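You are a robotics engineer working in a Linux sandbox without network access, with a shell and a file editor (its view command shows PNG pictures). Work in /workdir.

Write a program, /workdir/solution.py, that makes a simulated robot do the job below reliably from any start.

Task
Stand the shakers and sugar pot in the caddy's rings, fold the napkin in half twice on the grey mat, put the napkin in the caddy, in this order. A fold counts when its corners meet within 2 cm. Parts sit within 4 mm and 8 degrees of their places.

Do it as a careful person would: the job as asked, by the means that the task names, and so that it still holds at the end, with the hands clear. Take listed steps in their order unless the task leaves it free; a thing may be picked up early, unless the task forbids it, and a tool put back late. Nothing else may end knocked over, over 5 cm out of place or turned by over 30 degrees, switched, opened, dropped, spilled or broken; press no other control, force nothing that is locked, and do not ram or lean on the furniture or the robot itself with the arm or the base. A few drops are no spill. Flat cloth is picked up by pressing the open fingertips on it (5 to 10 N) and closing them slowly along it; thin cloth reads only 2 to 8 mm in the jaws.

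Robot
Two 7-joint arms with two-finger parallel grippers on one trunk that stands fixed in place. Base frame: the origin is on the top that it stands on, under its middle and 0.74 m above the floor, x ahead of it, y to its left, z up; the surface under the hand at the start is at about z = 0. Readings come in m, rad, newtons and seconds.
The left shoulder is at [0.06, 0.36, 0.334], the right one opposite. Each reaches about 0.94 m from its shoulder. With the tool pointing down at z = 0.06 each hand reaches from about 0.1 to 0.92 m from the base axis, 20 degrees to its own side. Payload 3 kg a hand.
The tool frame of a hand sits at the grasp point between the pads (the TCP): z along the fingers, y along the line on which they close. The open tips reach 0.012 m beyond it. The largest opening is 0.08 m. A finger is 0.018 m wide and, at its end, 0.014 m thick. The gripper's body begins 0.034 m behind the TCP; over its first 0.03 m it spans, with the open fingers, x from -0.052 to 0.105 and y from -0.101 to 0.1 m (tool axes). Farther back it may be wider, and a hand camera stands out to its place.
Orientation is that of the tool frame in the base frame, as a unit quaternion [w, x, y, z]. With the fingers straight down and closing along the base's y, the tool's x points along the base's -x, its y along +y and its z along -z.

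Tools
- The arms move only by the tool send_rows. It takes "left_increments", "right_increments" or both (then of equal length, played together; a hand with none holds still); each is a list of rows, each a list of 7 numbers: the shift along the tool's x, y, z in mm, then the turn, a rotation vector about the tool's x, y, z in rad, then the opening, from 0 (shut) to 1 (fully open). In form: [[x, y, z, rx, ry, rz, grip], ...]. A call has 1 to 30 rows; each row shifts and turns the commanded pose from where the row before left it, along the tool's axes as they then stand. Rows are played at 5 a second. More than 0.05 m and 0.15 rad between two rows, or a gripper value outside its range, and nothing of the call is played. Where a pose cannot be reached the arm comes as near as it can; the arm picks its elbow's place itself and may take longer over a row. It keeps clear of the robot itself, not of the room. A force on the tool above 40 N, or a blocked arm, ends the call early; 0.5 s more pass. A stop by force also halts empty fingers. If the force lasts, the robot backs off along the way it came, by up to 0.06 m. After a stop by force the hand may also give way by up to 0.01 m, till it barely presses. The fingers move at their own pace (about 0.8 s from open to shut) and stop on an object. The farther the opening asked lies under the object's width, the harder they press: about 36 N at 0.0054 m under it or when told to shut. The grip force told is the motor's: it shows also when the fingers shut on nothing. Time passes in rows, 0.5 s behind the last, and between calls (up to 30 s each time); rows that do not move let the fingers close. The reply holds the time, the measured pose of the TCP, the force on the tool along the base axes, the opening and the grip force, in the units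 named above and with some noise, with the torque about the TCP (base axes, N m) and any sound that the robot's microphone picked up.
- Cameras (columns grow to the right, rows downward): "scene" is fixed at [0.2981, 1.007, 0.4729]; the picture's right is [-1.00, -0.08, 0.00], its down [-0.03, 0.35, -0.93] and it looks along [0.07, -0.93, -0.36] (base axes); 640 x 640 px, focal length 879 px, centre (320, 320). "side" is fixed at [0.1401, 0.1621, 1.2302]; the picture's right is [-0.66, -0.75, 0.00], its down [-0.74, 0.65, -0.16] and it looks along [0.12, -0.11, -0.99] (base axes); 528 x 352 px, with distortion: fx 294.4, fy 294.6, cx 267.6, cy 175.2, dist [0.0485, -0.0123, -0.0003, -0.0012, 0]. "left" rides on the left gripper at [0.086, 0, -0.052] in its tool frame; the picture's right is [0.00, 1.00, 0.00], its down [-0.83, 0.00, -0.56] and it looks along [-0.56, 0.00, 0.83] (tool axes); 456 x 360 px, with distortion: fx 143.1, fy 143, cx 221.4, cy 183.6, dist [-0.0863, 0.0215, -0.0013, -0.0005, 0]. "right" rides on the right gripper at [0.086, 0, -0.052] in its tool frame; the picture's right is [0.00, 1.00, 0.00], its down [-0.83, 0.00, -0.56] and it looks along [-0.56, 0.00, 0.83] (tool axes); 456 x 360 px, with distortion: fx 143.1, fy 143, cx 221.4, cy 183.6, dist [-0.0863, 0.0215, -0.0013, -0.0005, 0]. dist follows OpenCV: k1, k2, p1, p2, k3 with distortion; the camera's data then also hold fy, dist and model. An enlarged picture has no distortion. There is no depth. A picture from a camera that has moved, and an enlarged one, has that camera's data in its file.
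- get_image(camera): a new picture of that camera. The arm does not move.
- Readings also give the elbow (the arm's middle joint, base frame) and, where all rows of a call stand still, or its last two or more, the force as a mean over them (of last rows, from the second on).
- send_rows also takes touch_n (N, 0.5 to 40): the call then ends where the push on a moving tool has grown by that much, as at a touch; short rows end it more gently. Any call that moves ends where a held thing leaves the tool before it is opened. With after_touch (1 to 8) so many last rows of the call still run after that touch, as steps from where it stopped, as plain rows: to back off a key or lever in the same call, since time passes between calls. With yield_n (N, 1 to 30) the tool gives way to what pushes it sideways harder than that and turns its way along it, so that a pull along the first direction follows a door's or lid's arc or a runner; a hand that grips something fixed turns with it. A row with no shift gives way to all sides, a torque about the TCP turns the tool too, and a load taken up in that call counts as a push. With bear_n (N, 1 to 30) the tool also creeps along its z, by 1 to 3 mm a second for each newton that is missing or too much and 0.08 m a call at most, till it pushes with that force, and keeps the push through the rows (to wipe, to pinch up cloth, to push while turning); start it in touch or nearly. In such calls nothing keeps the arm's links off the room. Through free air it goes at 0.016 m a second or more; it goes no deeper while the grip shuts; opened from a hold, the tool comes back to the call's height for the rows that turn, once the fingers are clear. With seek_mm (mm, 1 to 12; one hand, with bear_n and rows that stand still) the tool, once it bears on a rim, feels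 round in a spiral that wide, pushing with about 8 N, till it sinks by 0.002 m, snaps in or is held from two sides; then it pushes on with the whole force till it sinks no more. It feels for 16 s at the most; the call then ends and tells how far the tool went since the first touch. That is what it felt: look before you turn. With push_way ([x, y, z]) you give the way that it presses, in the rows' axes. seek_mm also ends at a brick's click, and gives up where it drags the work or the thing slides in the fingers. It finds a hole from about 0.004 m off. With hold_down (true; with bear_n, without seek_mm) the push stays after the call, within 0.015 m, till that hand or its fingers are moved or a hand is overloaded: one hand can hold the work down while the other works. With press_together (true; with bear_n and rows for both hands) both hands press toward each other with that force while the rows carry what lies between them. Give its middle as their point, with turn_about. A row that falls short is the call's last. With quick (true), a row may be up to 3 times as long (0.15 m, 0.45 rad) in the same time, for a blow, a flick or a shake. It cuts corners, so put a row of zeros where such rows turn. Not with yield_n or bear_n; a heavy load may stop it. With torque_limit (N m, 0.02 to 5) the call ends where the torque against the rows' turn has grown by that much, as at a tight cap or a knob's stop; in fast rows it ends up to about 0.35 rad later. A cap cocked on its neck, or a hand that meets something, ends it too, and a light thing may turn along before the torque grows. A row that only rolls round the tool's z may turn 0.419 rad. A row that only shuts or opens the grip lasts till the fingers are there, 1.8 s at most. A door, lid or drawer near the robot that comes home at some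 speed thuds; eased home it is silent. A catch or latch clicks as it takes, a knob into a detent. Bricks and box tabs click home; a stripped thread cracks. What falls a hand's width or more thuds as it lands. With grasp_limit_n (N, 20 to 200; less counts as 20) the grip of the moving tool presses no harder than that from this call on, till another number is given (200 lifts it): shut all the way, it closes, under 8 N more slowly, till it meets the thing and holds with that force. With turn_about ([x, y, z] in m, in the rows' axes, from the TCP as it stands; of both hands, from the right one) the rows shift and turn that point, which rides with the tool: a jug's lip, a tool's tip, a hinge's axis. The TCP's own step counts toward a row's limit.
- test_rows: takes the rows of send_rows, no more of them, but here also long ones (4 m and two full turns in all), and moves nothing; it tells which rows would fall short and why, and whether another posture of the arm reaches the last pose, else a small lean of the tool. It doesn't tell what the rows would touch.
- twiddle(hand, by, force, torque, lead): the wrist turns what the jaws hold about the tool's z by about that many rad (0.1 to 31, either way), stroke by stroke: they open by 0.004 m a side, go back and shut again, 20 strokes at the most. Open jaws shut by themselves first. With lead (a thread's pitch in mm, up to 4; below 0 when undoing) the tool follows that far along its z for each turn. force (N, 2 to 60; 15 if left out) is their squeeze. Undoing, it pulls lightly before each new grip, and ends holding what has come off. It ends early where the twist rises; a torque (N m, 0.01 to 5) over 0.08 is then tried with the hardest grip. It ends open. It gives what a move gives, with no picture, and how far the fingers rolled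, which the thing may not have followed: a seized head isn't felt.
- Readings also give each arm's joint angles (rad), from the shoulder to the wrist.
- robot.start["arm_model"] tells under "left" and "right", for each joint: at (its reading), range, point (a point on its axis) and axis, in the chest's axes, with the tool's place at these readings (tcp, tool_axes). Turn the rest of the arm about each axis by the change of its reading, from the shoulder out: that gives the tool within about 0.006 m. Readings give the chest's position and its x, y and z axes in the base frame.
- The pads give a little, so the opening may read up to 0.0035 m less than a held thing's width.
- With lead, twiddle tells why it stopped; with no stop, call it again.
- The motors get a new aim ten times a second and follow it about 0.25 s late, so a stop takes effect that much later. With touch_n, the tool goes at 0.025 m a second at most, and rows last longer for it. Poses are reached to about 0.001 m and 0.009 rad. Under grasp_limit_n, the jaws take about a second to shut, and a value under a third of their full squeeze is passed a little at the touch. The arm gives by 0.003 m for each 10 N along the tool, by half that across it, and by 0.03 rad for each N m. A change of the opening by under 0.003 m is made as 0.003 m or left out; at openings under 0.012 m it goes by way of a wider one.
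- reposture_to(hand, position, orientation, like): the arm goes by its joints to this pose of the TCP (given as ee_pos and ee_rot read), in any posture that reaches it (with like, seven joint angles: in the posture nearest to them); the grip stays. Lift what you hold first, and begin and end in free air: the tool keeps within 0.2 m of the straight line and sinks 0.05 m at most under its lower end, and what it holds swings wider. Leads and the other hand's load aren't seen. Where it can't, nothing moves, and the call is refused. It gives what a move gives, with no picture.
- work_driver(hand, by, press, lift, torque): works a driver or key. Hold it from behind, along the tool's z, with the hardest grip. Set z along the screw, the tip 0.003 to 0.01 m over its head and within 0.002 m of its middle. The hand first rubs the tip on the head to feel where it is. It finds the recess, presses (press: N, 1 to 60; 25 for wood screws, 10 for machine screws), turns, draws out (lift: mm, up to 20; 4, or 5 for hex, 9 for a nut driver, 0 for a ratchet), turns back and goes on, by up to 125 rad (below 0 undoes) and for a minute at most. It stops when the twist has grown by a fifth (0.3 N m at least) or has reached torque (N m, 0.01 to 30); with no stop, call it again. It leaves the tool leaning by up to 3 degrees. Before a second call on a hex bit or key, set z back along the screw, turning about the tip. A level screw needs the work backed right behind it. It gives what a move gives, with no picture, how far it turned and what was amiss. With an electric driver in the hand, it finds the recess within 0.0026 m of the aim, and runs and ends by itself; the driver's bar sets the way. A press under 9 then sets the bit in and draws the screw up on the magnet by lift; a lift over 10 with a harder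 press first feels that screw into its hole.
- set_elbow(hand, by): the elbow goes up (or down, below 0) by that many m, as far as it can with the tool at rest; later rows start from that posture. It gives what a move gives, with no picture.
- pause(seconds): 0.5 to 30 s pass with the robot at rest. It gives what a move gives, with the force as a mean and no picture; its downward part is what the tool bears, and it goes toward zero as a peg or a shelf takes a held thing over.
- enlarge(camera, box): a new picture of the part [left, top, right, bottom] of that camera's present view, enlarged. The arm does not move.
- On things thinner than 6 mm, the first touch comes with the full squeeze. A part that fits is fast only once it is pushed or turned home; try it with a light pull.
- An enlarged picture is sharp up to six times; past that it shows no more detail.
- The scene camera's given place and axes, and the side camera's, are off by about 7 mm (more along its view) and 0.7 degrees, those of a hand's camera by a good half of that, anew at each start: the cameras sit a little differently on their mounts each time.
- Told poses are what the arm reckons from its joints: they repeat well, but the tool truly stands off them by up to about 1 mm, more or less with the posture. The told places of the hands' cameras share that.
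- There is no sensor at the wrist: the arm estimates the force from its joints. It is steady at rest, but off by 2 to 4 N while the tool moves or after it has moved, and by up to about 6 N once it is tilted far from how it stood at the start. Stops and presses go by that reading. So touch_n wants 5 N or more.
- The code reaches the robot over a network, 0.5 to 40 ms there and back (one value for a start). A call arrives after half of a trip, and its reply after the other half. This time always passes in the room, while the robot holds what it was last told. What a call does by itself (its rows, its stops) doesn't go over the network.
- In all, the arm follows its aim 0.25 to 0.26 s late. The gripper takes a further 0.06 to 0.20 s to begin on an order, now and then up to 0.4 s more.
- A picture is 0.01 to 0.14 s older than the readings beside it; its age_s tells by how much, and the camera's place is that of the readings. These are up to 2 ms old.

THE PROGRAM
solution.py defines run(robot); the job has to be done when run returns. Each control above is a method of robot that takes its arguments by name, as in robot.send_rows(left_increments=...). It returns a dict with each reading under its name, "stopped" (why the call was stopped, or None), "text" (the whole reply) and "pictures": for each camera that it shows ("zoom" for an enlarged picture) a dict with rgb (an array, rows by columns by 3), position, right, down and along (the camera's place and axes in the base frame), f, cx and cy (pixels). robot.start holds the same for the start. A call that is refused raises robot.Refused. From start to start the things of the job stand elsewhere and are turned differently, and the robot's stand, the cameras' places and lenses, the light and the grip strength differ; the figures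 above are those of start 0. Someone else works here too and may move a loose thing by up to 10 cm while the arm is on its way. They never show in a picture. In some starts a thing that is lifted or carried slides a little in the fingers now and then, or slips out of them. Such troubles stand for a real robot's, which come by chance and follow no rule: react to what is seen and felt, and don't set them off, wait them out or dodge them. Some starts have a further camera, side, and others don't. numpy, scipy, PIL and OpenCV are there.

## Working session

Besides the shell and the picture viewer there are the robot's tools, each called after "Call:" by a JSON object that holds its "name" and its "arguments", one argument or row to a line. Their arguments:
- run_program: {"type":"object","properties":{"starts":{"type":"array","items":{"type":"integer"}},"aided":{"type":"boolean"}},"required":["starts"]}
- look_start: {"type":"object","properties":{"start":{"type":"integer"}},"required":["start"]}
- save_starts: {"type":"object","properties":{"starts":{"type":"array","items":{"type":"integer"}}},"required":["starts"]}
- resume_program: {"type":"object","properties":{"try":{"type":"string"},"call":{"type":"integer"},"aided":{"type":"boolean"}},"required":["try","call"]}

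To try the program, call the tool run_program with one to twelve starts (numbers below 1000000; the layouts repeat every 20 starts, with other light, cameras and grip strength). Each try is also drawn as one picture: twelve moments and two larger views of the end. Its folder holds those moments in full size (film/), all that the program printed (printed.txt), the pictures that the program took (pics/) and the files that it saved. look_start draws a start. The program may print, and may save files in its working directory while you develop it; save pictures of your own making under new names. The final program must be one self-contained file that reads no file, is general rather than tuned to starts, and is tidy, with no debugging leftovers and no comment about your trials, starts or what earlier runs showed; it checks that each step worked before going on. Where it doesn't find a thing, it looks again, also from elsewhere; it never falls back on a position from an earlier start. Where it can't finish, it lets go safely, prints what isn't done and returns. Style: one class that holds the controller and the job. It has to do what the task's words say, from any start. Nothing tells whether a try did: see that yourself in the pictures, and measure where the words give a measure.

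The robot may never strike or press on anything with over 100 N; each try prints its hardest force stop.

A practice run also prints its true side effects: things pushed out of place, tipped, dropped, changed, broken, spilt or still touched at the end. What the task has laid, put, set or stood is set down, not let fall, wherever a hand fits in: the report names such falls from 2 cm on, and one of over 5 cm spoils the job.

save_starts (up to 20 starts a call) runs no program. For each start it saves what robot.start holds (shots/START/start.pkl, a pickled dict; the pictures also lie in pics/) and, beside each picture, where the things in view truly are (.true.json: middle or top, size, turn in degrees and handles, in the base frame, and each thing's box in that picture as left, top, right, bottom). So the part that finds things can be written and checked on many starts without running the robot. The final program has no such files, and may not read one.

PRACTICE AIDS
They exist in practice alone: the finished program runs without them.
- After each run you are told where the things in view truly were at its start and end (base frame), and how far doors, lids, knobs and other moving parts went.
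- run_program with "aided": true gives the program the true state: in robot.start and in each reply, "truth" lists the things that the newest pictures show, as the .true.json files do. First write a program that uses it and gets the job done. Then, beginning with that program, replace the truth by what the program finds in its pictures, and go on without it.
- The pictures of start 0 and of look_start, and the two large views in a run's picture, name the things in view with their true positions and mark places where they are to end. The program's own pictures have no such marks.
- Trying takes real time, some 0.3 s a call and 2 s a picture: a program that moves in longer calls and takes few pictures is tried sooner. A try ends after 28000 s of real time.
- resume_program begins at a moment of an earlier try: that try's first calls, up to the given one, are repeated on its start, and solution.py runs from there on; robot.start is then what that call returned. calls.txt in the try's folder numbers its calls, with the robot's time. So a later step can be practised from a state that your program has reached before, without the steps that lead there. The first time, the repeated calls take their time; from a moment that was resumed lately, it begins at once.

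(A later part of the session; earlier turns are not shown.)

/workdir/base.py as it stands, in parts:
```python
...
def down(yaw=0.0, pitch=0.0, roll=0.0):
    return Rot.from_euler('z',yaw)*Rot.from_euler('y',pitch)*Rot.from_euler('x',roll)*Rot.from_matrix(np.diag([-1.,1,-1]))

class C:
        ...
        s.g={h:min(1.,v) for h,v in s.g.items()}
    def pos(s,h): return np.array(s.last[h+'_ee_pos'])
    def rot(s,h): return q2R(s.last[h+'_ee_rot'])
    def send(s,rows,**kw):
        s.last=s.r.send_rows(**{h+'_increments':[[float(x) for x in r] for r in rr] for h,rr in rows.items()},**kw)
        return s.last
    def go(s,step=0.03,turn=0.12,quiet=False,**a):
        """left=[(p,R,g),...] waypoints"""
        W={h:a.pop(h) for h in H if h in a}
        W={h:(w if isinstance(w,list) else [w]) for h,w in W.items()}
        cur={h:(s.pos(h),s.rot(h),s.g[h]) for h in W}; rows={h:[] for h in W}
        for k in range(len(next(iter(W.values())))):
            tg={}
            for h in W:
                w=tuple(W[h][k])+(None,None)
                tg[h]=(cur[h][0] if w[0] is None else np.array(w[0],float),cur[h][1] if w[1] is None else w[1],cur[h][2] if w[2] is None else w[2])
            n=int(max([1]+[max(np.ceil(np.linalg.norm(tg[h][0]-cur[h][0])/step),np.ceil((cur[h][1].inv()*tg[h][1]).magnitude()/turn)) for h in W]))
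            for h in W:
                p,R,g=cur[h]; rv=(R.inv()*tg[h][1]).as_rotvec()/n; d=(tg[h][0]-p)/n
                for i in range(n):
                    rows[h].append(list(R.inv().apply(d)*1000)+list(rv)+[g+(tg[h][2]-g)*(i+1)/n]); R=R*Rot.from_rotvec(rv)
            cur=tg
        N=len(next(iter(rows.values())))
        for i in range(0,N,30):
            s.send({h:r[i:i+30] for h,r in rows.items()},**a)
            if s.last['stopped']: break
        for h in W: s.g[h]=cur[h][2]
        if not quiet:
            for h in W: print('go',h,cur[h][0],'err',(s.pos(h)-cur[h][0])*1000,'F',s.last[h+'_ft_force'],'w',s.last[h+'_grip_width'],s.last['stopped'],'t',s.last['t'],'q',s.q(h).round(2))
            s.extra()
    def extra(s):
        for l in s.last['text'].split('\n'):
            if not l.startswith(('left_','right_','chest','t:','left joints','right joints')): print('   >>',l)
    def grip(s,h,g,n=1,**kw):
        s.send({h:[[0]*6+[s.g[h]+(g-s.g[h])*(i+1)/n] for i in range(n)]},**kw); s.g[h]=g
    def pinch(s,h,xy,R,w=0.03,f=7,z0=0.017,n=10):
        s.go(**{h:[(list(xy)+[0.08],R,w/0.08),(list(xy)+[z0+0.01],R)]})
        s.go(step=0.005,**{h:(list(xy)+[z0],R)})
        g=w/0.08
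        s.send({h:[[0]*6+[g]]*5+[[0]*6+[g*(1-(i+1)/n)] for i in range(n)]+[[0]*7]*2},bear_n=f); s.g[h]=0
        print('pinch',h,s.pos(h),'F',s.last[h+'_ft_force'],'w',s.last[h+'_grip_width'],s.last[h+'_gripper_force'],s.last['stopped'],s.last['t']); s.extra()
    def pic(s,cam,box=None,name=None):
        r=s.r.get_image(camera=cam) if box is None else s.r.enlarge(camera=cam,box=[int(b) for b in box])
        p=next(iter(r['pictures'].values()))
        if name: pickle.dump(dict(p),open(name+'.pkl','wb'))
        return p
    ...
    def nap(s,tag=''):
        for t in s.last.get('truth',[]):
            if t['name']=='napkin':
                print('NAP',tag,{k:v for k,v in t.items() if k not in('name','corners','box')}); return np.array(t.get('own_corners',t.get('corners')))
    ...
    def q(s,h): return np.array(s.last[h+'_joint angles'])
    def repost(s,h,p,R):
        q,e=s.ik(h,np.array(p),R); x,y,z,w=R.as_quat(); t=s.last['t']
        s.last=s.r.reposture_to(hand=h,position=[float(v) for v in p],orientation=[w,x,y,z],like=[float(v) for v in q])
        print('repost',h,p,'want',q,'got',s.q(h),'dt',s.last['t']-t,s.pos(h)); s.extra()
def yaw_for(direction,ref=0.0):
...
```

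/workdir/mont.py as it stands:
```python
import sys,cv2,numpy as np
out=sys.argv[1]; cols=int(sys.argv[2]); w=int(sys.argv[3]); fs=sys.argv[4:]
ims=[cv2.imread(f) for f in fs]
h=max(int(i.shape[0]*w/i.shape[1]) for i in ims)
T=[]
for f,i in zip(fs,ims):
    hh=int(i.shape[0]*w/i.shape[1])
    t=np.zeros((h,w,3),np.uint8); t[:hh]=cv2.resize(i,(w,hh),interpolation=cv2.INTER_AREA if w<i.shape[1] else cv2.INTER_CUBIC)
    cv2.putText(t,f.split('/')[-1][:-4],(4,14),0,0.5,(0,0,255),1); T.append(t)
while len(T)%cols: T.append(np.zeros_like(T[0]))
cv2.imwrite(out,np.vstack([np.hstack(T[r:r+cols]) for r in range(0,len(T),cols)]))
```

View /workdir/v/m.png

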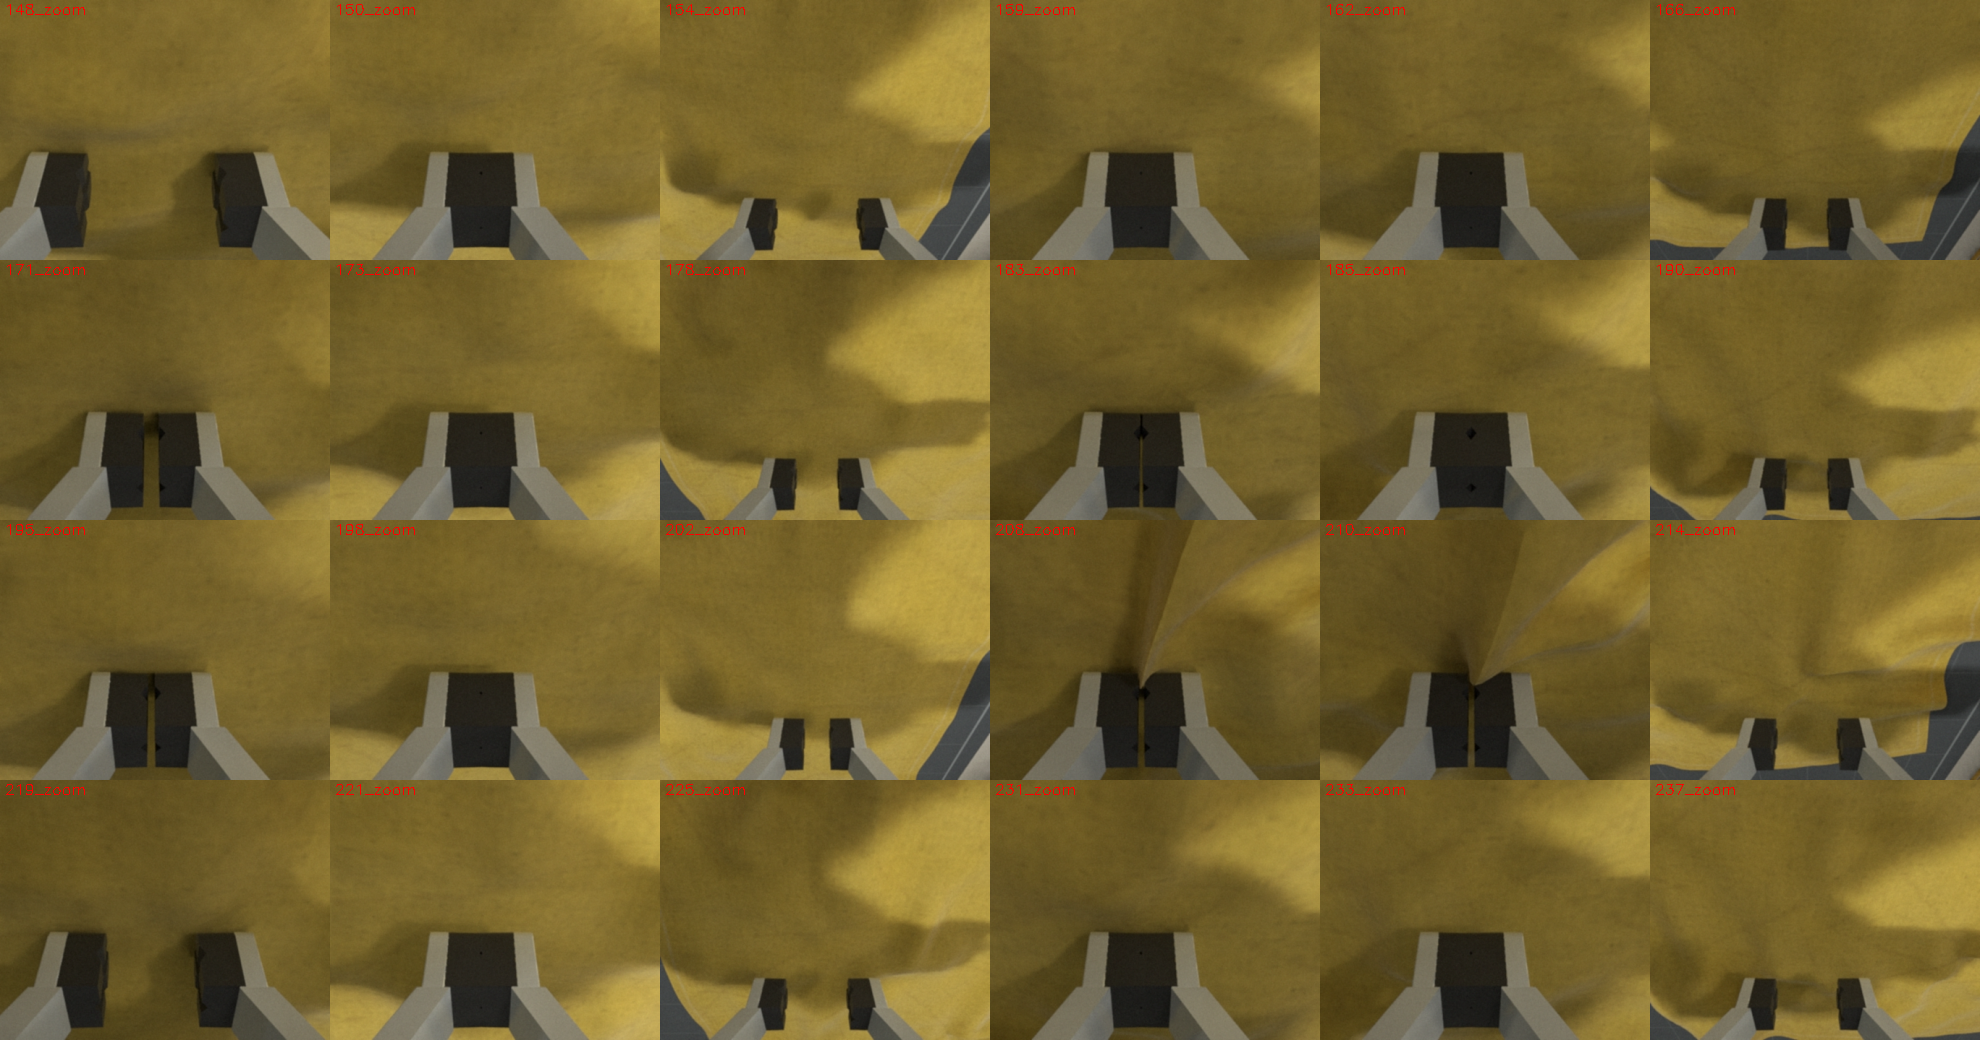

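```bash
cd /workdir; python3 - <<'EOF'
s=open('/workdir/base.py').read()
s=s.replace("""        s.last=s.r.send_rows(**{h+'_increments':[[float(x) for x in r] for r in rr] for h,rr in rows.items()},**kw)
""","""        s.last=s.r.send_rows(**{h+'_increments':[[float(x) for x in r] for r in rr] for h,rr in rows.items()},**kw)
        for h,rr in rows.items():
            p,R=s.cmd[h]
            for r in rr:
                p=p+R.apply(np.array(r[:3])/1000); R=R*Rot.from_rotvec(r[3:6])
            s.cmd[h]=(p,R)
        if s.last['stopped'] or 'out of reach' in s.last['text'] or 'bear_n' in kw:
            for h in rows: s.sync(h)
""")
s=s.replace("    def pos(s,h)","""        s.cmd={}
        for h in H: s.sync(h)
    def sync(s,h): s.cmd[h]=(s.pos(h),s.rot(h))
    def F(s,h): return np.array(s.last.get(h+'_mean force',s.last[h+'_ft_force']))
    def press(s,h,f=8,log=False):
        f0=s.F(h)[2]; d=1.5
        for i in range(14):
            s.send({h:[list(s.cmd[h][1].inv().apply([0,0,-d]))+[0,0,0,s.g[h]]]})
            F=s.F(h)[2]; e=(s.pos(h)[2]-s.cmd[h][0][2])*1000
            if log: print('      cmd %.4f z %.4f e %.1f F %.1f'%(s.cmd[h][0][2],s.pos(h)[2],e,F),s.last[h+'_moment'])
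            if F>=f-0.5 or s.last['stopped']: break
            d=1.0 if F<3 else 0.6
    def pos(s,h)""",1)
s=s.replace("cur={h:(s.pos(h),s.rot(h),s.g[h]) for h in W}","cur={h:s.cmd[h]+(s.g[h],) for h in W}")
s=s.replace("        print('repost'","        s.sync(h)\n        print('repost'")
s=s.replace("('left_','right_','chest','t:','left joints','right joints')","('left_','right_','chest','t:','left joints','right joints','stops so far')")
open('/workdir/base.py','w').write(s)
EOF
cat > e.py <<'EOF'
def run(robot):
    c=C(robot); h='right'
    c.go(right=([0.3,-0.1,0.1],))
    c.repost('right',[0.45,-0.23,0.2],down(0,0.0))
    spots=[(0.33,-0.15),(0.45,-0.15),(0.33,-0.27),(0.43,-0.25)]
    k=0
    for w,f,n in [(0.04,8,6),(0.04,8,6),(0.04,8,6),(0.04,8,6),(0.06,8,8),(0.06,8,8),(0.06,8,8),(0.06,8,8),(0.05,5,6),(0.05,5,1),(0.05,5,1),(0.05,5,6)]:
        xy=list(spots[k%4]); k+=1; g=w/0.08; R=down(0)
        c.go(quiet=True,right=[(xy+[0.05],R,g),(xy+[0.022],R)]); c.go(quiet=True,right=(xy+[0.016],R))
        t=c.last['t']
        c.press(h,f,k<=4)
        print('== w,f,n',w,f,n,'pressed',c.pos(h),c.last['right_ft_force'],c.last['right_moment'],round(c.last['t']-t,1)); c.extra(); t=c.last['t']
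        c.grip(h,0,n)
        print('   closed',c.pos(h),c.last['right_ft_force'],c.last['right_grip_width'],round(c.last['t']-t,1)); c.extra()
        c.go(quiet=True,right=(xy+[0.03],R)); print('   lifted',c.last['right_grip_width'],c.last['right_gripper_force'])
        c.pic('right',[130,100,320,260])
        c.go(quiet=True,right=(xy+[0.0125],R)); c.grip(h,g,3)
        c.go(quiet=True,right=(xy+[0.05],R)); c.pic('right',[130,100,320,260])
EOF
cat base.py e.py > solution.py
```

```text
(no output)
```

Call:
{"name": "resume_program", "arguments": {
  "try": "004_start1",
  "call": 113,
  "aided": true
}}

```text
start 1: the program ran to its end; ended at 412 s after 164 calls; force stops 10, the hardest at 40 N; side effects: none; picture: runs/006_start1/film.png
truly, at the start (base frame, m): shaker middle [0.232, 0.28, 0.037], turned 112.0 degrees; shaker middle [0.421, 0.312, 0.037], turned 122.0 degrees; sugar pot middle [0.34, 0.346, 0.037], turned 117.0 degrees; napkin middle [0.276, 0.108, 0.014], its own corners [[0.219, 0.187, 0.001], [0.19, 0.031, 0.001], [0.351, 0.022, 0.001], [0.353, 0.205, 0.001]], 30% lying open; grey mat top [0.4, -0.285, 0.0], turned 90.0 degrees; caddy top [0.575, 0.125, 0.005], turned 90.0 degrees; caddy middle [0.544, 0.125, 0.013], turned 90.0 degrees
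truly, at the end (base frame, m): shaker middle [0.232, 0.28, 0.037], turned 112.0 degrees; shaker middle [0.421, 0.312, 0.037], turned 122.0 degrees; sugar pot middle [0.34, 0.346, 0.037], turned 117.0 degrees; napkin middle [0.376, -0.222, 0.004], its own corners [[0.243, -0.046, 0.001], [0.215, -0.357, 0.001], [0.501, -0.302, 0.001], [0.51, -0.066, 0.001]], 82% lying open; grey mat top [0.4, -0.285, 0.0], turned 90.0 degrees; caddy top [0.575, 0.125, 0.005], turned 90.0 degrees; caddy middle [0.544, 0.125, 0.013], turned 90.0 degrees
 e 0.0 F 4.7 [-0.06, 0.09, -0.2]
== w,f,n 0.04 8 6 pressed [ 0.3312 -0.2698  0.0135] [-0.7, 0.0, 4.7] [-0.06, 0.09, -0.2] 3.1
   >> stopped in row 1 (right hand): the force on the tool passed its limit at 40 N (the readings are from after the stop); the commanded pose is now the measured one
   closed [ 0.3312 -0.2697  0.0138] [-0.3, -0.8, 0.4] 0.0016 3.4
   lifted 0.0016 40.8
      cmd 0.0145 z 0.0142 e -0.3 F 1.3 [-0.02, 0.14, 0.03]
      cmd 0.0135 z 0.0135 e -0.0 F 2.4 [-0.07, 0.06, -0.01]
      cmd 0.0125 z 0.0134 e 0.9 F 8.2 [-0.07, 0.28, -0.06]
== w,f,n 0.04 8 6 pressed [ 0.4301 -0.2499  0.0134] [-0.2, 0.4, 8.2] [-0.07, 0.28, -0.06] 2.2
   closed [ 0.4302 -0.2496  0.0135] [0.1, -0.1, 3.3] 0.0017 6.8
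   lifted 0.0017 42.0
== w,f,n 0.06 8 8 pressed [ 0.3304 -0.1493  0.0132] [-4.3, -3.2, 27.7] [-0.2, 0.18, -0.04] 4.3
   closed [ 0.3301 -0.1501  0.0133] [1.4, 0.5, 4.7] 0.0023 8.0
   lifted 0.0023 28.9
== w,f,n 0.06 8 8 pressed [ 0.4506 -0.1501  0.0133] [-0.2, 1.4, 10.6] [-0.16, 0.08, -0.11] 5.8
   closed [ 0.4516 -0.1501  0.0134] [0.1, -2.3, 9.6] 0.0019 2.3
   lifted 0.0019 42.5
== w,f,n 0.06 8 8 pressed [ 0.3309 -0.2702  0.0135] [-0.2, 0.2, -0.5] [0.07, -0.08, 0.0] 3.4
   >> stopped in row 1 (right hand): the force on the tool passed its limit at 40 N (the readings are from after the stop); the commanded pose is now the measured one
   closed [ 0.3307 -0.2703  0.0135] [-0.8, 0.4, 0.9] 0.0017 4.3
   lifted 0.0017 39.4
== w,f,n 0.06 8 8 pressed [ 0.43   -0.2489  0.0135] [-1.0, -0.1, 8.4] [0.02, 0.12, 0.07] 4.4
   closed [ 0.4306 -0.2486  0.0134] [0.0, -2.1, 9.1] 0.0022 2.9
   lifted 0.0022 34.4
== w,f,n 0.05 5 6 pressed [ 0.3297 -0.1487  0.0133] [0.4, -0.8, 9.6] [0.2, 0.0, -0.21] 3.6
   closed [ 0.3301 -0.1489  0.0133] [1.3, 1.4, 5.1] 0.0022 4.1
   lifted 0.0022 33.8
== w,f,n 0.05 5 1 pressed [ 0.4505 -0.15    0.0135] [0.0, -0.2, 5.3] [0.13, 0.24, 0.02] 2.9
   closed [ 0.4507 -0.1498  0.0136] [-1.3, 0.1, 7.0] 0.0028 5.5
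   lifted 0.0019 41.6
== w,f,n 0.05 5 1 pressed [ 0.3302 -0.2707  0.0136] [-0.6, -1.2, 8.9] [0.05, 0.16, -0.01] 1.4
   closed [ 0.3309 -0.2704  0.0147] [0.9, -0.9, 0.9] 0.002 6.7
   >> stopped in row 1 (right hand): the force on the tool passed its limit at 40 N (the readings are from after the stop); the commanded pose is now the measured one
   lifted 0.002 7.8
== w,f,n 0.05 5 6 pressed [ 0.4303 -0.2498  0.0134] [1.2, -1.3, 4.7] [0.14, 0.32, 0.16] 2.9
   closed [ 0.4307 -0.2495  0.0132] [2.0, -0.2, 5.4] 0.0022 3.3
   lifted 0.0022 35.6
```

```bash
cd /workdir; R=$(ls -d runs/* | tail -1); cat $R/printed.txt | cut -c1-130 | tail -n +4| head -70; python3 mont.py v/m.png 6 330 $(ls $R/pics/*zoom.png | tail -24)
```

```text
      cmd 0.0135 z 0.0136 e 0.1 F 1.2 [0.0, 0.15, -0.05]
      cmd 0.0125 z 0.0134 e 0.9 F 1.0 [-0.04, 0.34, -0.07]
      cmd 0.0137 z 0.0137 e 0.0 F 0.8 [-0.09, 0.17, 0.0]
== w,f,n 0.04 8 6 pressed [ 0.331  -0.151   0.0137] [0.7, 0.5, 0.8] [-0.09, 0.17, 0.0] 2.8
   >> stopped in row 1 (right hand): the force on the tool passed its limit at 40 N (the readings are from after the stop); the co
   closed [ 0.331  -0.1506  0.0136] [-0.6, 0.0, -1.6] 0.0017 3.3
   lifted 0.0017 41.9
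      cmd 0.0145 z 0.0141 e -0.4 F -1.1 [-0.06, 0.09, -0.07]
      cmd 0.0135 z 0.0134 e -0.1 F 0.8 [-0.02, 0.08, -0.15]
      cmd 0.0125 z 0.0134 e 0.9 F 1.8 [0.0, 0.06, -0.15]
      cmd 0.0115 z 0.0133 e 1.8 F 5.1 [0.01, 0.08, -0.14]
      cmd 0.0109 z 0.0135 e 2.6 F 8.8 [0.01, 0.1, -0.15]
== w,f,n 0.04 8 6 pressed [ 0.4508 -0.149   0.0135] [-2.2, -0.5, 8.8] [0.01, 0.1, -0.15] 3.6
   closed [ 0.4507 -0.149   0.0135] [0.6, 1.4, 7.2] 0.0017 3.3
   lifted 0.0017 41.6
      cmd 0.0145 z 0.0145 e 0.0 F 0.1 [0.02, 0.24, -0.02]
      cmd 0.0135 z 0.0136 e 0.1 F 1.6 [0.04, 0.17, 0.0]
      cmd 0.0125 z 0.0141 e 1.6 F 1.8 [0.07, 0.17, -0.16]
      cmd 0.0135 z 0.0135 e 0.0 F 4.7 [-0.06, 0.09, -0.2]
== w,f,n 0.04 8 6 pressed [ 0.3312 -0.2698  0.0135] [-0.7, 0.0, 4.7] [-0.06, 0.09, -0.2] 3.1
   >> stopped in row 1 (right hand): the force on the tool passed its limit at 40 N (the readings are from after the stop); the co
   closed [ 0.3312 -0.2697  0.0138] [-0.3, -0.8, 0.4] 0.0016 3.4
   lifted 0.0016 40.8
      cmd 0.0145 z 0.0142 e -0.3 F 1.3 [-0.02, 0.14, 0.03]
      cmd 0.0135 z 0.0135 e -0.0 F 2.4 [-0.07, 0.06, -0.01]
      cmd 0.0125 z 0.0134 e 0.9 F 8.2 [-0.07, 0.28, -0.06]
== w,f,n 0.04 8 6 pressed [ 0.4301 -0.2499  0.0134] [-0.2, 0.4, 8.2] [-0.07, 0.28, -0.06] 2.2
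   closed [ 0.4302 -0.2496  0.0135] [0.1, -0.1, 3.3] 0.0017 6.8
   lifted 0.0017 42.0
== w,f,n 0.06 8 8 pressed [ 0.3304 -0.1493  0.0132] [-4.3, -3.2, 27.7] [-0.2, 0.18, -0.04] 4.3
   closed [ 0.3301 -0.1501  0.0133] [1.4, 0.5, 4.7] 0.0023 8.0
   lifted 0.0023 28.9
== w,f,n 0.06 8 8 pressed [ 0.4506 -0.1501  0.0133] [-0.2, 1.4, 10.6] [-0.16, 0.08, -0.11] 5.8
   closed [ 0.4516 -0.1501  0.0134] [0.1, -2.3, 9.6] 0.0019 2.3
   lifted 0.0019 42.5
== w,f,n 0.06 8 8 pressed [ 0.3309 -0.2702  0.0135] [-0.2, 0.2, -0.5] [0.07, -0.08, 0.0] 3.4
   >> stopped in row 1 (right hand): the force on the tool passed its limit at 40 N (the readings are from after the stop); the co
   closed [ 0.3307 -0.2703  0.0135] [-0.8, 0.4, 0.9] 0.0017 4.3
   lifted 0.0017 39.4
== w,f,n 0.06 8 8 pressed [ 0.43   -0.2489  0.0135] [-1.0, -0.1, 8.4] [0.02, 0.12, 0.07] 4.4
   closed [ 0.4306 -0.2486  0.0134] [0.0, -2.1, 9.1] 0.0022 2.9
   lifted 0.0022 34.4
== w,f,n 0.05 5 6 pressed [ 0.3297 -0.1487  0.0133] [0.4, -0.8, 9.6] [0.2, 0.0, -0.21] 3.6
   closed [ 0.3301 -0.1489  0.0133] [1.3, 1.4, 5.1] 0.0022 4.1
   lifted 0.0022 33.8
== w,f,n 0.05 5 1 pressed [ 0.4505 -0.15    0.0135] [0.0, -0.2, 5.3] [0.13, 0.24, 0.02] 2.9
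   closed [ 0.4507 -0.1498  0.0136] [-1.3, 0.1, 7.0] 0.0028 5.5
   lifted 0.0019 41.6
== w,f,n 0.05 5 1 pressed [ 0.3302 -0.2707  0.0136] [-0.6, -1.2, 8.9] [0.05, 0.16, -0.01] 1.4
   closed [ 0.3309 -0.2704  0.0147] [0.9, -0.9, 0.9] 0.002 6.7
   >> stopped in row 1 (right hand): the force on the tool passed its limit at 40 N (the readings are from after the stop); the co
   lifted 0.002 7.8
== w,f,n 0.05 5 6 pressed [ 0.4303 -0.2498  0.0134] [1.2, -1.3, 4.7] [0.14, 0.32, 0.16] 2.9
   closed [ 0.4307 -0.2495  0.0132] [2.0, -0.2, 5.4] 0.0022 3.3
   lifted 0.0022 35.6
```

View /workdir/v/m.png

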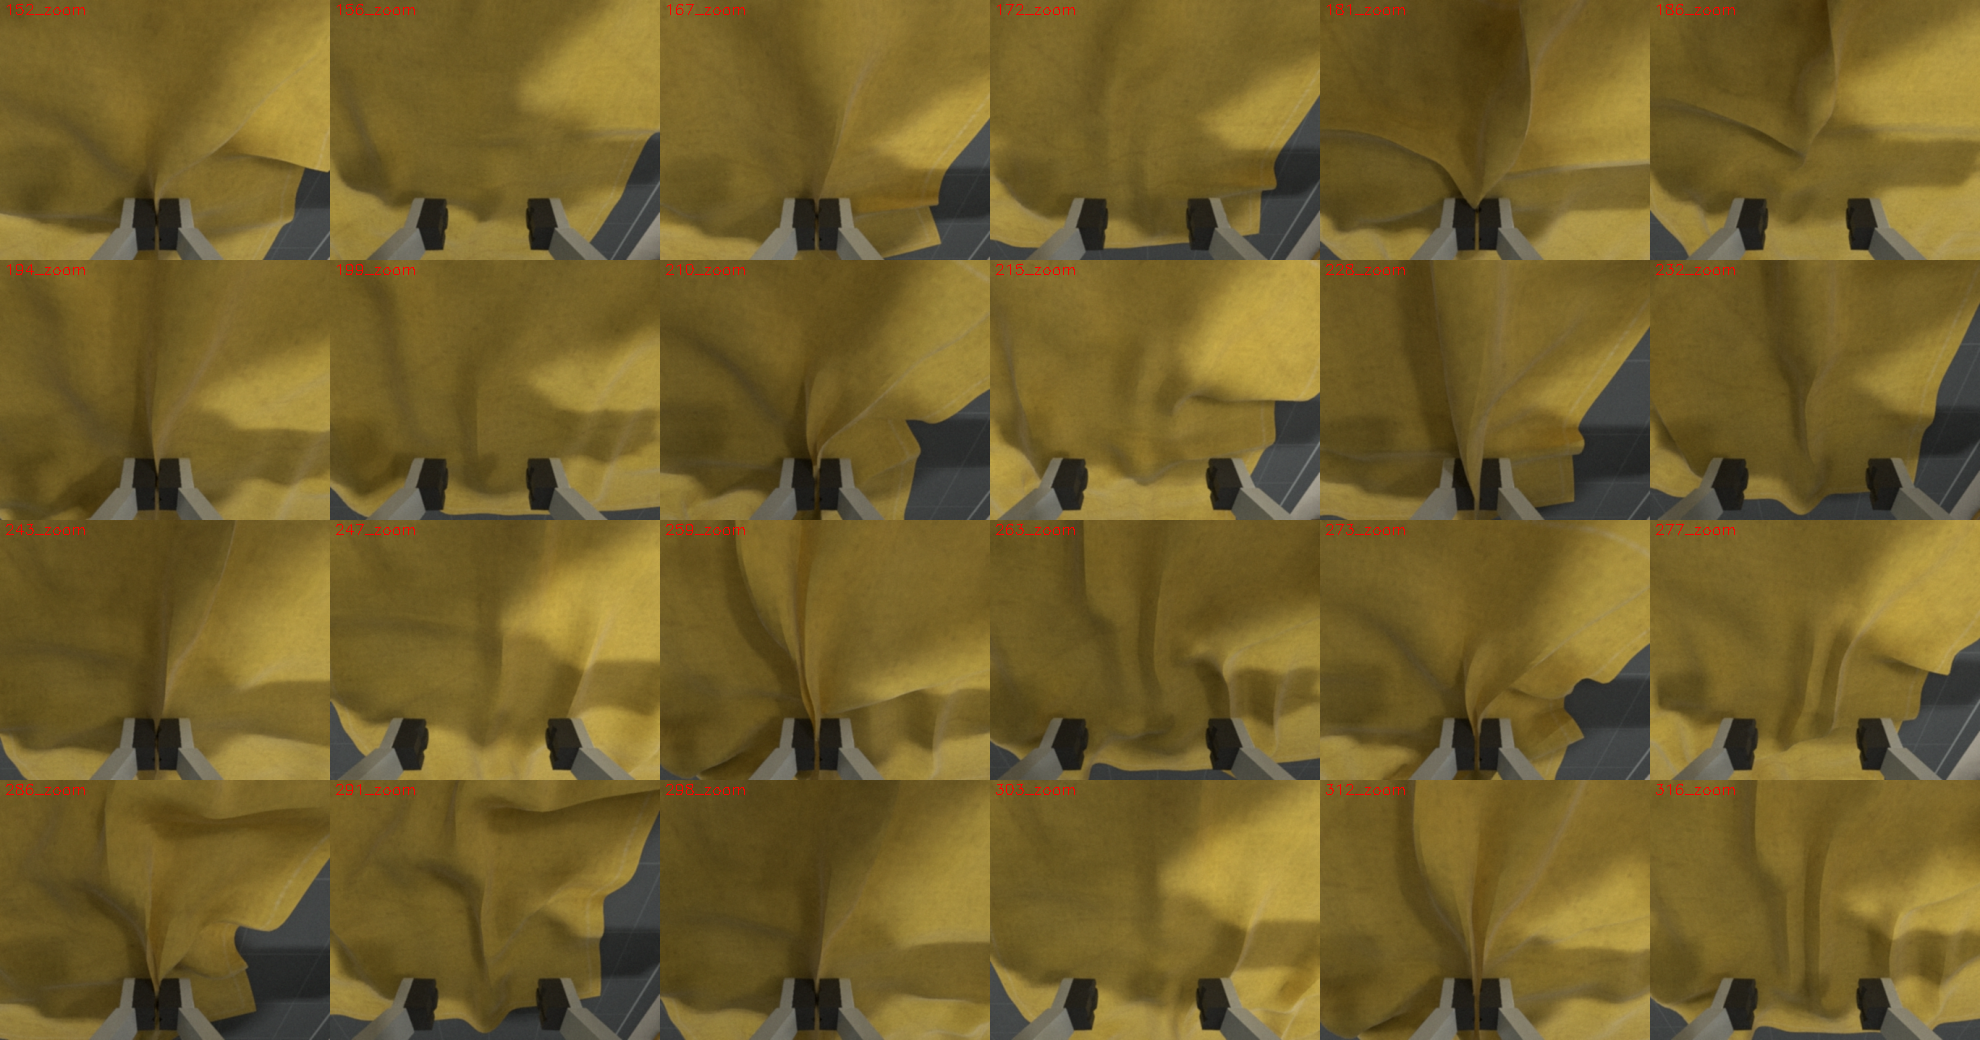

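```bash
cd /workdir
python3 - <<'EOF'
s=open('/workdir/base.py').read()
a=s.index("    def pinch("); b=s.index("    def pic(")
s=s[:a]+'''    def pinch(s,w=0.04,n=5,z=0.0122,**a):
        """left=(xy,R)"""
        g=w/0.08
        s.go(quiet=True,**{h:[(np.r_[xy,0.05],R,g),(np.r_[xy,0.022],R)] for h,(xy,R) in a.items()})
        s.go(quiet=True,step=0.003,**{h:(np.r_[xy,z],R) for h,(xy,R) in a.items()})
        f={h:s.F(h) for h in a}; st=s.last['stopped']
        s.send({h:[[0]*6+[g*(1-(i+1)/n)] for i in range(n)] for h in a})
        for h in a:
            s.g[h]=0; print('pinch',h,s.pos(h),'F',f[h],s.F(h),'w',s.last[h+'_grip_width'],st,s.last['stopped'],s.last['t'],s.q(h).round(2))
        s.extra()
'''+s[b:]
open('/workdir/base.py','w').write(s)
EOF
cat > e.py <<'EOF'
def run(robot):
    c=C(robot); h='right'; d=np.pi/4
    c.go(right=([0.3,-0.1,0.1],))
    c.repost('right',[0.28,-0.15,0.15],down(d))
    c.go(left=([0.5,0.0,0.2],down(-d)))
    c.pic('side'); c.last=robot.pause(seconds=0.5); K=c.nap()
    c.pinch(left=(K[3,:2]+[-0.026,-0.026],down(-d)),right=(K[0,:2]+[0.026,-0.026],down(d)))
    c.go(left=(c.pos('left')+[0,0,0.06],),right=(c.pos('right')+[0,0,0.06],),step=0.015); c.nap('lift')
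    c.pic('left');c.pic('right')
    def pair(x,y,z,th,L,lift=0):
        u=np.array([np.cos(th),np.sin(th),0])*L/2; m=np.array([x,y,z])
        return (m+u,down(-d+th)),(m-u,down(d+th))
    def path(ws,**k):
        P=[pair(*w) for w in ws]; c.go(left=[p[0] for p in P],right=[p[1] for p in P],**k)
    L=0.235
    path([(0.42,-0.16,0.33,0,L),(0.46,-0.17,0.35,0.5,L),(0.5,-0.18,0.35,1.0,L),(0.55,-0.19,0.35,2*d,L)],step=0.025); c.nap('hang'); c.pic('scene')
    for L in (0.245,0.255):
        path([(0.6,-0.19,0.35,2*d,L)],step=0.01); c.nap(L)
    c.pic('scene'); c.pic('left'); c.pic('right')
    L=0.25
    path([(0.63,-0.19,0.33,2*d,L),(0.56,-0.19,0.27,2*d,L),(0.36,-0.19,0.07,2*d,L),(0.325,-0.19,0.025,2*d,L),(0.32,-0.19,0.015,2*d,L)],step=0.02); c.nap('laid')
    c.pic('scene')
    c.send({h:[[0]*6+[g] for g in (0.2,0.35,0.5)] for h in H}); c.g={h:0.5 for h in H}
    c.go(left=(c.pos('left')+[0,0,0.08],),right=(c.pos('right')+[0,0,0.08],)); c.nap('free')
    c.go(left=([0.4,0.2,0.25],down()))
    c.repost('right',[0.54,-0.19,0.33],down(0,0.45))
    c.pic('right',[130,60,320,230],'flat'); c.nap('end')
EOF
cat base.py e.py > solution.py
```

```text
(no output)
```

Call:
{"name": "resume_program", "arguments": {
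  "try": "004_start1",
  "call": 113,
  "aided": true
}}

```text
start 1: the program ran to its end; ended at 246 s after 25 calls; force stops 0; side effects: none; picture: runs/007_start1/film.png
truly, at the start (base frame, m): shaker middle [0.232, 0.28, 0.037], turned 112.0 degrees; shaker middle [0.421, 0.312, 0.037], turned 122.0 degrees; sugar pot middle [0.34, 0.346, 0.037], turned 117.0 degrees; napkin middle [0.276, 0.108, 0.014], its own corners [[0.219, 0.187, 0.001], [0.19, 0.031, 0.001], [0.351, 0.022, 0.001], [0.353, 0.205, 0.001]], 30% lying open; grey mat top [0.4, -0.285, 0.0], turned 90.0 degrees; caddy top [0.575, 0.125, 0.005], turned 90.0 degrees; caddy middle [0.544, 0.125, 0.013], turned 90.0 degrees
truly, at the end (base frame, m): shaker middle [0.232, 0.28, 0.037], turned 112.0 degrees; shaker middle [0.421, 0.312, 0.037], turned 122.0 degrees; sugar pot middle [0.34, 0.346, 0.037], turned 117.0 degrees; napkin middle [0.49, -0.085, 0.011], its own corners [[0.461, -0.054, 0.001], [0.596, -0.182, 0.001], [0.596, -0.014, 0.004], [0.302, -0.048, 0.001]], 45% lying open; grey mat top [0.4, -0.285, 0.0], turned 90.0 degrees; caddy top [0.575, 0.125, 0.005], turned 90.0 degrees; caddy middle [0.544, 0.125, 0.013], turned 90.0 degrees
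.8, -1.0, -0.1] w 0.0019 None t 228.5 q [ 0.42  0.46  0.32  1.42 -0.14  1.29  1.53]
go right [ 0.6    -0.3125  0.35  ] err [ 0.3 -0.9 -0.2] F [0.3, 0.5, -0.2] w 0.0 None t 228.5 q [ 0.35 -0.03 -0.26  2.05 -0.01  1.12 -2.26]
NAP 0.245 {'centre': [0.599, -0.073, 0.141], 'top_z': 0.349, 'own_corners': [[0.585, -0.015, 0.082], [0.596, -0.182, 0.001], [0.61, -0.038, 0.057], [0.598, -0.059, 0.321]], 'lies_open': 0.18}
go left [ 0.6    -0.0625  0.35  ] err [ 0.6  0.5 -0.9] F [1.2, -1.1, 0.7] w 0.0019 None t 229.2 q [ 0.42  0.44  0.31  1.44 -0.14  1.28  1.52]
go right [ 0.6    -0.3175  0.35  ] err [ 0.5 -0.5  0. ] F [0.2, 0.0, -0.8] w 0.0 None t 229.2 q [ 0.34 -0.03 -0.26  2.05 -0.01  1.12 -2.27]
NAP 0.255 {'centre': [0.597, -0.069, 0.14], 'top_z': 0.348, 'own_corners': [[0.58, -0.009, 0.082], [0.596, -0.182, 0.001], [0.603, -0.04, 0.057], [0.598, -0.053, 0.32]], 'lies_open': 0.19}
go left [ 0.32  -0.065  0.015] err [1.5 0.5 0.2] F [3.5, -1.5, 0.4] w 0.0019 None t 235.0 q [ 0.94  0.51  0.06  2.36 -0.12  0.27  1.89]
go right [ 0.32  -0.315  0.015] err [ 1.4 -0.6  1.4] F [1.0, -0.2, 0.9] w 0.0 None t 235.0 q [ 0.05  0.28  0.2   3.04  0.32 -0.18 -2.42]
NAP laid {'centre': [0.489, -0.084, 0.012], 'top_z': 0.051, 'own_corners': [[0.461, -0.054, 0.001], [0.596, -0.182, 0.001], [0.596, -0.014, 0.004], [0.312, -0.049, 0.001]], 'lies_open': 0.44}
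go left [ 0.3214 -0.0645  0.0952] err [  0.9   0.3 -26.9] F [0.7, -0.3, -1.2] w 0.0398 None t 238.3 q [ 0.97  0.36  0.04  2.4  -0.04  0.38  1.83]
go right [ 0.3209 -0.3156  0.0959] err [  0.7  -0.9 -41.9] F [1.4, -0.5, 1.2] w 0.04 None t 238.3 q [ 0.92  0.09 -0.49  3.03  0.92  0.06 -2.82]
   >> right hand out of reach, approached as far as the arm can: row 2 (row 2: joint 4 at its end (1 is at the shoulder); short by 0.016 m and 0.0 rad)
NAP free {'centre': [0.49, -0.085, 0.011], 'top_z': 0.051, 'own_corners': [[0.461, -0.054, 0.001], [0.596, -0.182, 0.001], [0.596, -0.014, 0.004], [0.302, -0.048, 0.001]], 'lies_open': 0.45}
go left [0.4  0.2  0.25] err [ 0.6 -0.4  0.7] F [3.0, -2.2, -0.2] w 0.0398 None t 241.2 q [ 0.61 -0.41 -0.18  2.72 -0.1   0.84  0.52]
repost right [0.54, -0.19, 0.33] want [0.2756 0.1554 0.0148 1.8323 0.1227 1.5871 0.2657] got [ 0.34   0.154 -0.054  1.834  0.131  1.587  0.258] dt 4.800000000000011 [ 0.54   -0.1901  0.33  ]
NAP end {'centre': [0.49, -0.085, 0.011], 'top_z': 0.051, 'own_corners': [[0.461, -0.054, 0.001], [0.596, -0.182, 0.001], [0.596, -0.014, 0.004], [0.302, -0.048, 0.001]], 'lies_open': 0.45}
```

```bash
cd /workdir; R=$(ls -d runs/* | tail -1); cat $R/printed.txt | cut -c1-210 | head -24; python3 mont.py v/m.png 4 450 $(ls $R/pics/*.png | tail -8)
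```

```text
go right [ 0.3 -0.1  0.1] err [-0.4  0.1 -0.2] F [-0.3, -0.5, 0.1] w 0.037 None t 203.9 q [ 0.29  0.42  0.65  2.31  2.68 -0.55 -2.77]
repost right [0.28, -0.15, 0.15] want [ 0.4175 -0.3887  0.4481  3.0123  0.3442  0.5083 -0.253 ] got [ 0.426 -0.389  0.44   3.016  0.342  0.503 -0.253] dt 4.199999999999989 [ 0.2801 -0.1502  0.1501]
go left [0.5 0.  0.2] err [ 0.9  0.2 -0.6] F [1.6, -0.9, 1.0] w 0.08 None t 211.8 q [ 0.14  0.28  0.56  2.13 -0.2   0.8   0.04]
NAP  {'centre': [0.384, -0.222, 0.003], 'top_z': 0.025, 'own_corners': [[0.233, -0.061, 0.001], [0.219, -0.364, 0.001], [0.502, -0.304, 0.001], [0.536, -0.056, 0.001]], 'lies_open': 0.91}
pinch left [ 0.5102 -0.0816  0.0132] F [ 1.7 -3.6  2.2] [ 2.93 -2.23  2.62] w 0.0019 None None 219.5 [ 0.4   0.81  0.38  1.84 -0.5   0.59  0.31]
pinch right [ 0.2596 -0.0868  0.0137] F [ 0.3 -0.7  5.5] [-0.44  0.03  4.15] w 0.0 None None 219.5 [ 0.7   0.35  0.05  2.78 -0.82  0.02  0.78]
go left [ 0.5102 -0.0816  0.0732] err [0.5 0.3 0.1] F [1.1, -0.7, 1.6] w 0.0019 None t 221.0 q [ 0.35  0.68  0.44  1.88 -0.44  0.68  0.27]
go right [ 0.2596 -0.0868  0.0737] err [ 0.6 -0.3  0. ] F [-0.6, -0.1, -0.6] w 0.0 None t 221.0 q [ 0.24  0.08  0.63  2.9  -0.25  0.19  0.34]
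NAP lift {'centre': [0.395, -0.207, 0.009], 'top_z': 0.072, 'own_corners': [[0.235, -0.048, 0.001], [0.232, -0.357, 0.001], [0.512, -0.295, 0.001], [0.521, -0.078, 0.046]], 'lies_open': 0.89}
go left [ 0.55   -0.0725  0.35  ] err [0.6 0.2 0. ] F [1.8, -1.1, 1.2] w 0.0019 None t 226.8 q [ 0.43  0.33  0.34  1.6  -0.12  1.22  1.57]
go right [ 0.55   -0.3075  0.35  ] err [0.2 0.  0.3] F [0.2, -1.0, 0.0] w 0.0 None t 226.8 q [ 0.36 -0.18 -0.24  2.22 -0.04  1.1  -2.21]
NAP hang {'centre': [0.551, -0.079, 0.141], 'top_z': 0.349, 'own_corners': [[0.537, -0.014, 0.084], [0.573, -0.199, 0.001], [0.549, -0.046, 0.058], [0.548, -0.064, 0.321]], 'lies_open': 0.21}
go left [ 0.6    -0.0675  0.35  ] err [ 0.5  0.1 -0.1] F [0.8, -1.0, -0.1] w 0.0019 None t 228.5 q [ 0.42  0.46  0.32  1.42 -0.14  1.29  1.53]
go right [ 0.6    -0.3125  0.35  ] err [ 0.3 -0.9 -0.2] F [0.3, 0.5, -0.2] w 0.0 None t 228.5 q [ 0.35 -0.03 -0.26  2.05 -0.01  1.12 -2.26]
NAP 0.245 {'centre': [0.599, -0.073, 0.141], 'top_z': 0.349, 'own_corners': [[0.585, -0.015, 0.082], [0.596, -0.182, 0.001], [0.61, -0.038, 0.057], [0.598, -0.059, 0.321]], 'lies_open': 0.18}
go left [ 0.6    -0.0625  0.35  ] err [ 0.6  0.5 -0.9] F [1.2, -1.1, 0.7] w 0.0019 None t 229.2 q [ 0.42  0.44  0.31  1.44 -0.14  1.28  1.52]
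go right [ 0.6    -0.3175  0.35  ] err [ 0.5 -0.5  0. ] F [0.2, 0.0, -0.8] w 0.0 None t 229.2 q [ 0.34 -0.03 -0.26  2.05 -0.01  1.12 -2.27]
NAP 0.255 {'centre': [0.597, -0.069, 0.14], 'top_z': 0.348, 'own_corners': [[0.58, -0.009, 0.082], [0.596, -0.182, 0.001], [0.603, -0.04, 0.057], [0.598, -0.053, 0.32]], 'lies_open': 0.19}
go left [ 0.32  -0.065  0.015] err [1.5 0.5 0.2] F [3.5, -1.5, 0.4] w 0.0019 None t 235.0 q [ 0.94  0.51  0.06  2.36 -0.12  0.27  1.89]
go right [ 0.32  -0.315  0.015] err [ 1.4 -0.6  1.4] F [1.0, -0.2, 0.9] w 0.0 None t 235.0 q [ 0.05  0.28  0.2   3.04  0.32 -0.18 -2.42]
NAP laid {'centre': [0.489, -0.084, 0.012], 'top_z': 0.051, 'own_corners': [[0.461, -0.054, 0.001], [0.596, -0.182, 0.001], [0.596, -0.014, 0.004], [0.312, -0.049, 0.001]], 'lies_open': 0.44}
go left [ 0.3214 -0.0645  0.0952] err [  0.9   0.3 -26.9] F [0.7, -0.3, -1.2] w 0.0398 None t 238.3 q [ 0.97  0.36  0.04  2.4  -0.04  0.38  1.83]
go right [ 0.3209 -0.3156  0.0959] err [  0.7  -0.9 -41.9] F [1.4, -0.5, 1.2] w 0.04 None t 238.3 q [ 0.92  0.09 -0.49  3.03  0.92  0.06 -2.82]
   >> right hand out of reach, approached as far as the arm can: row 2 (row 2: joint 4 at its end (1 is at the shoulder); short by 0.016 m and 0.0 rad)
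```

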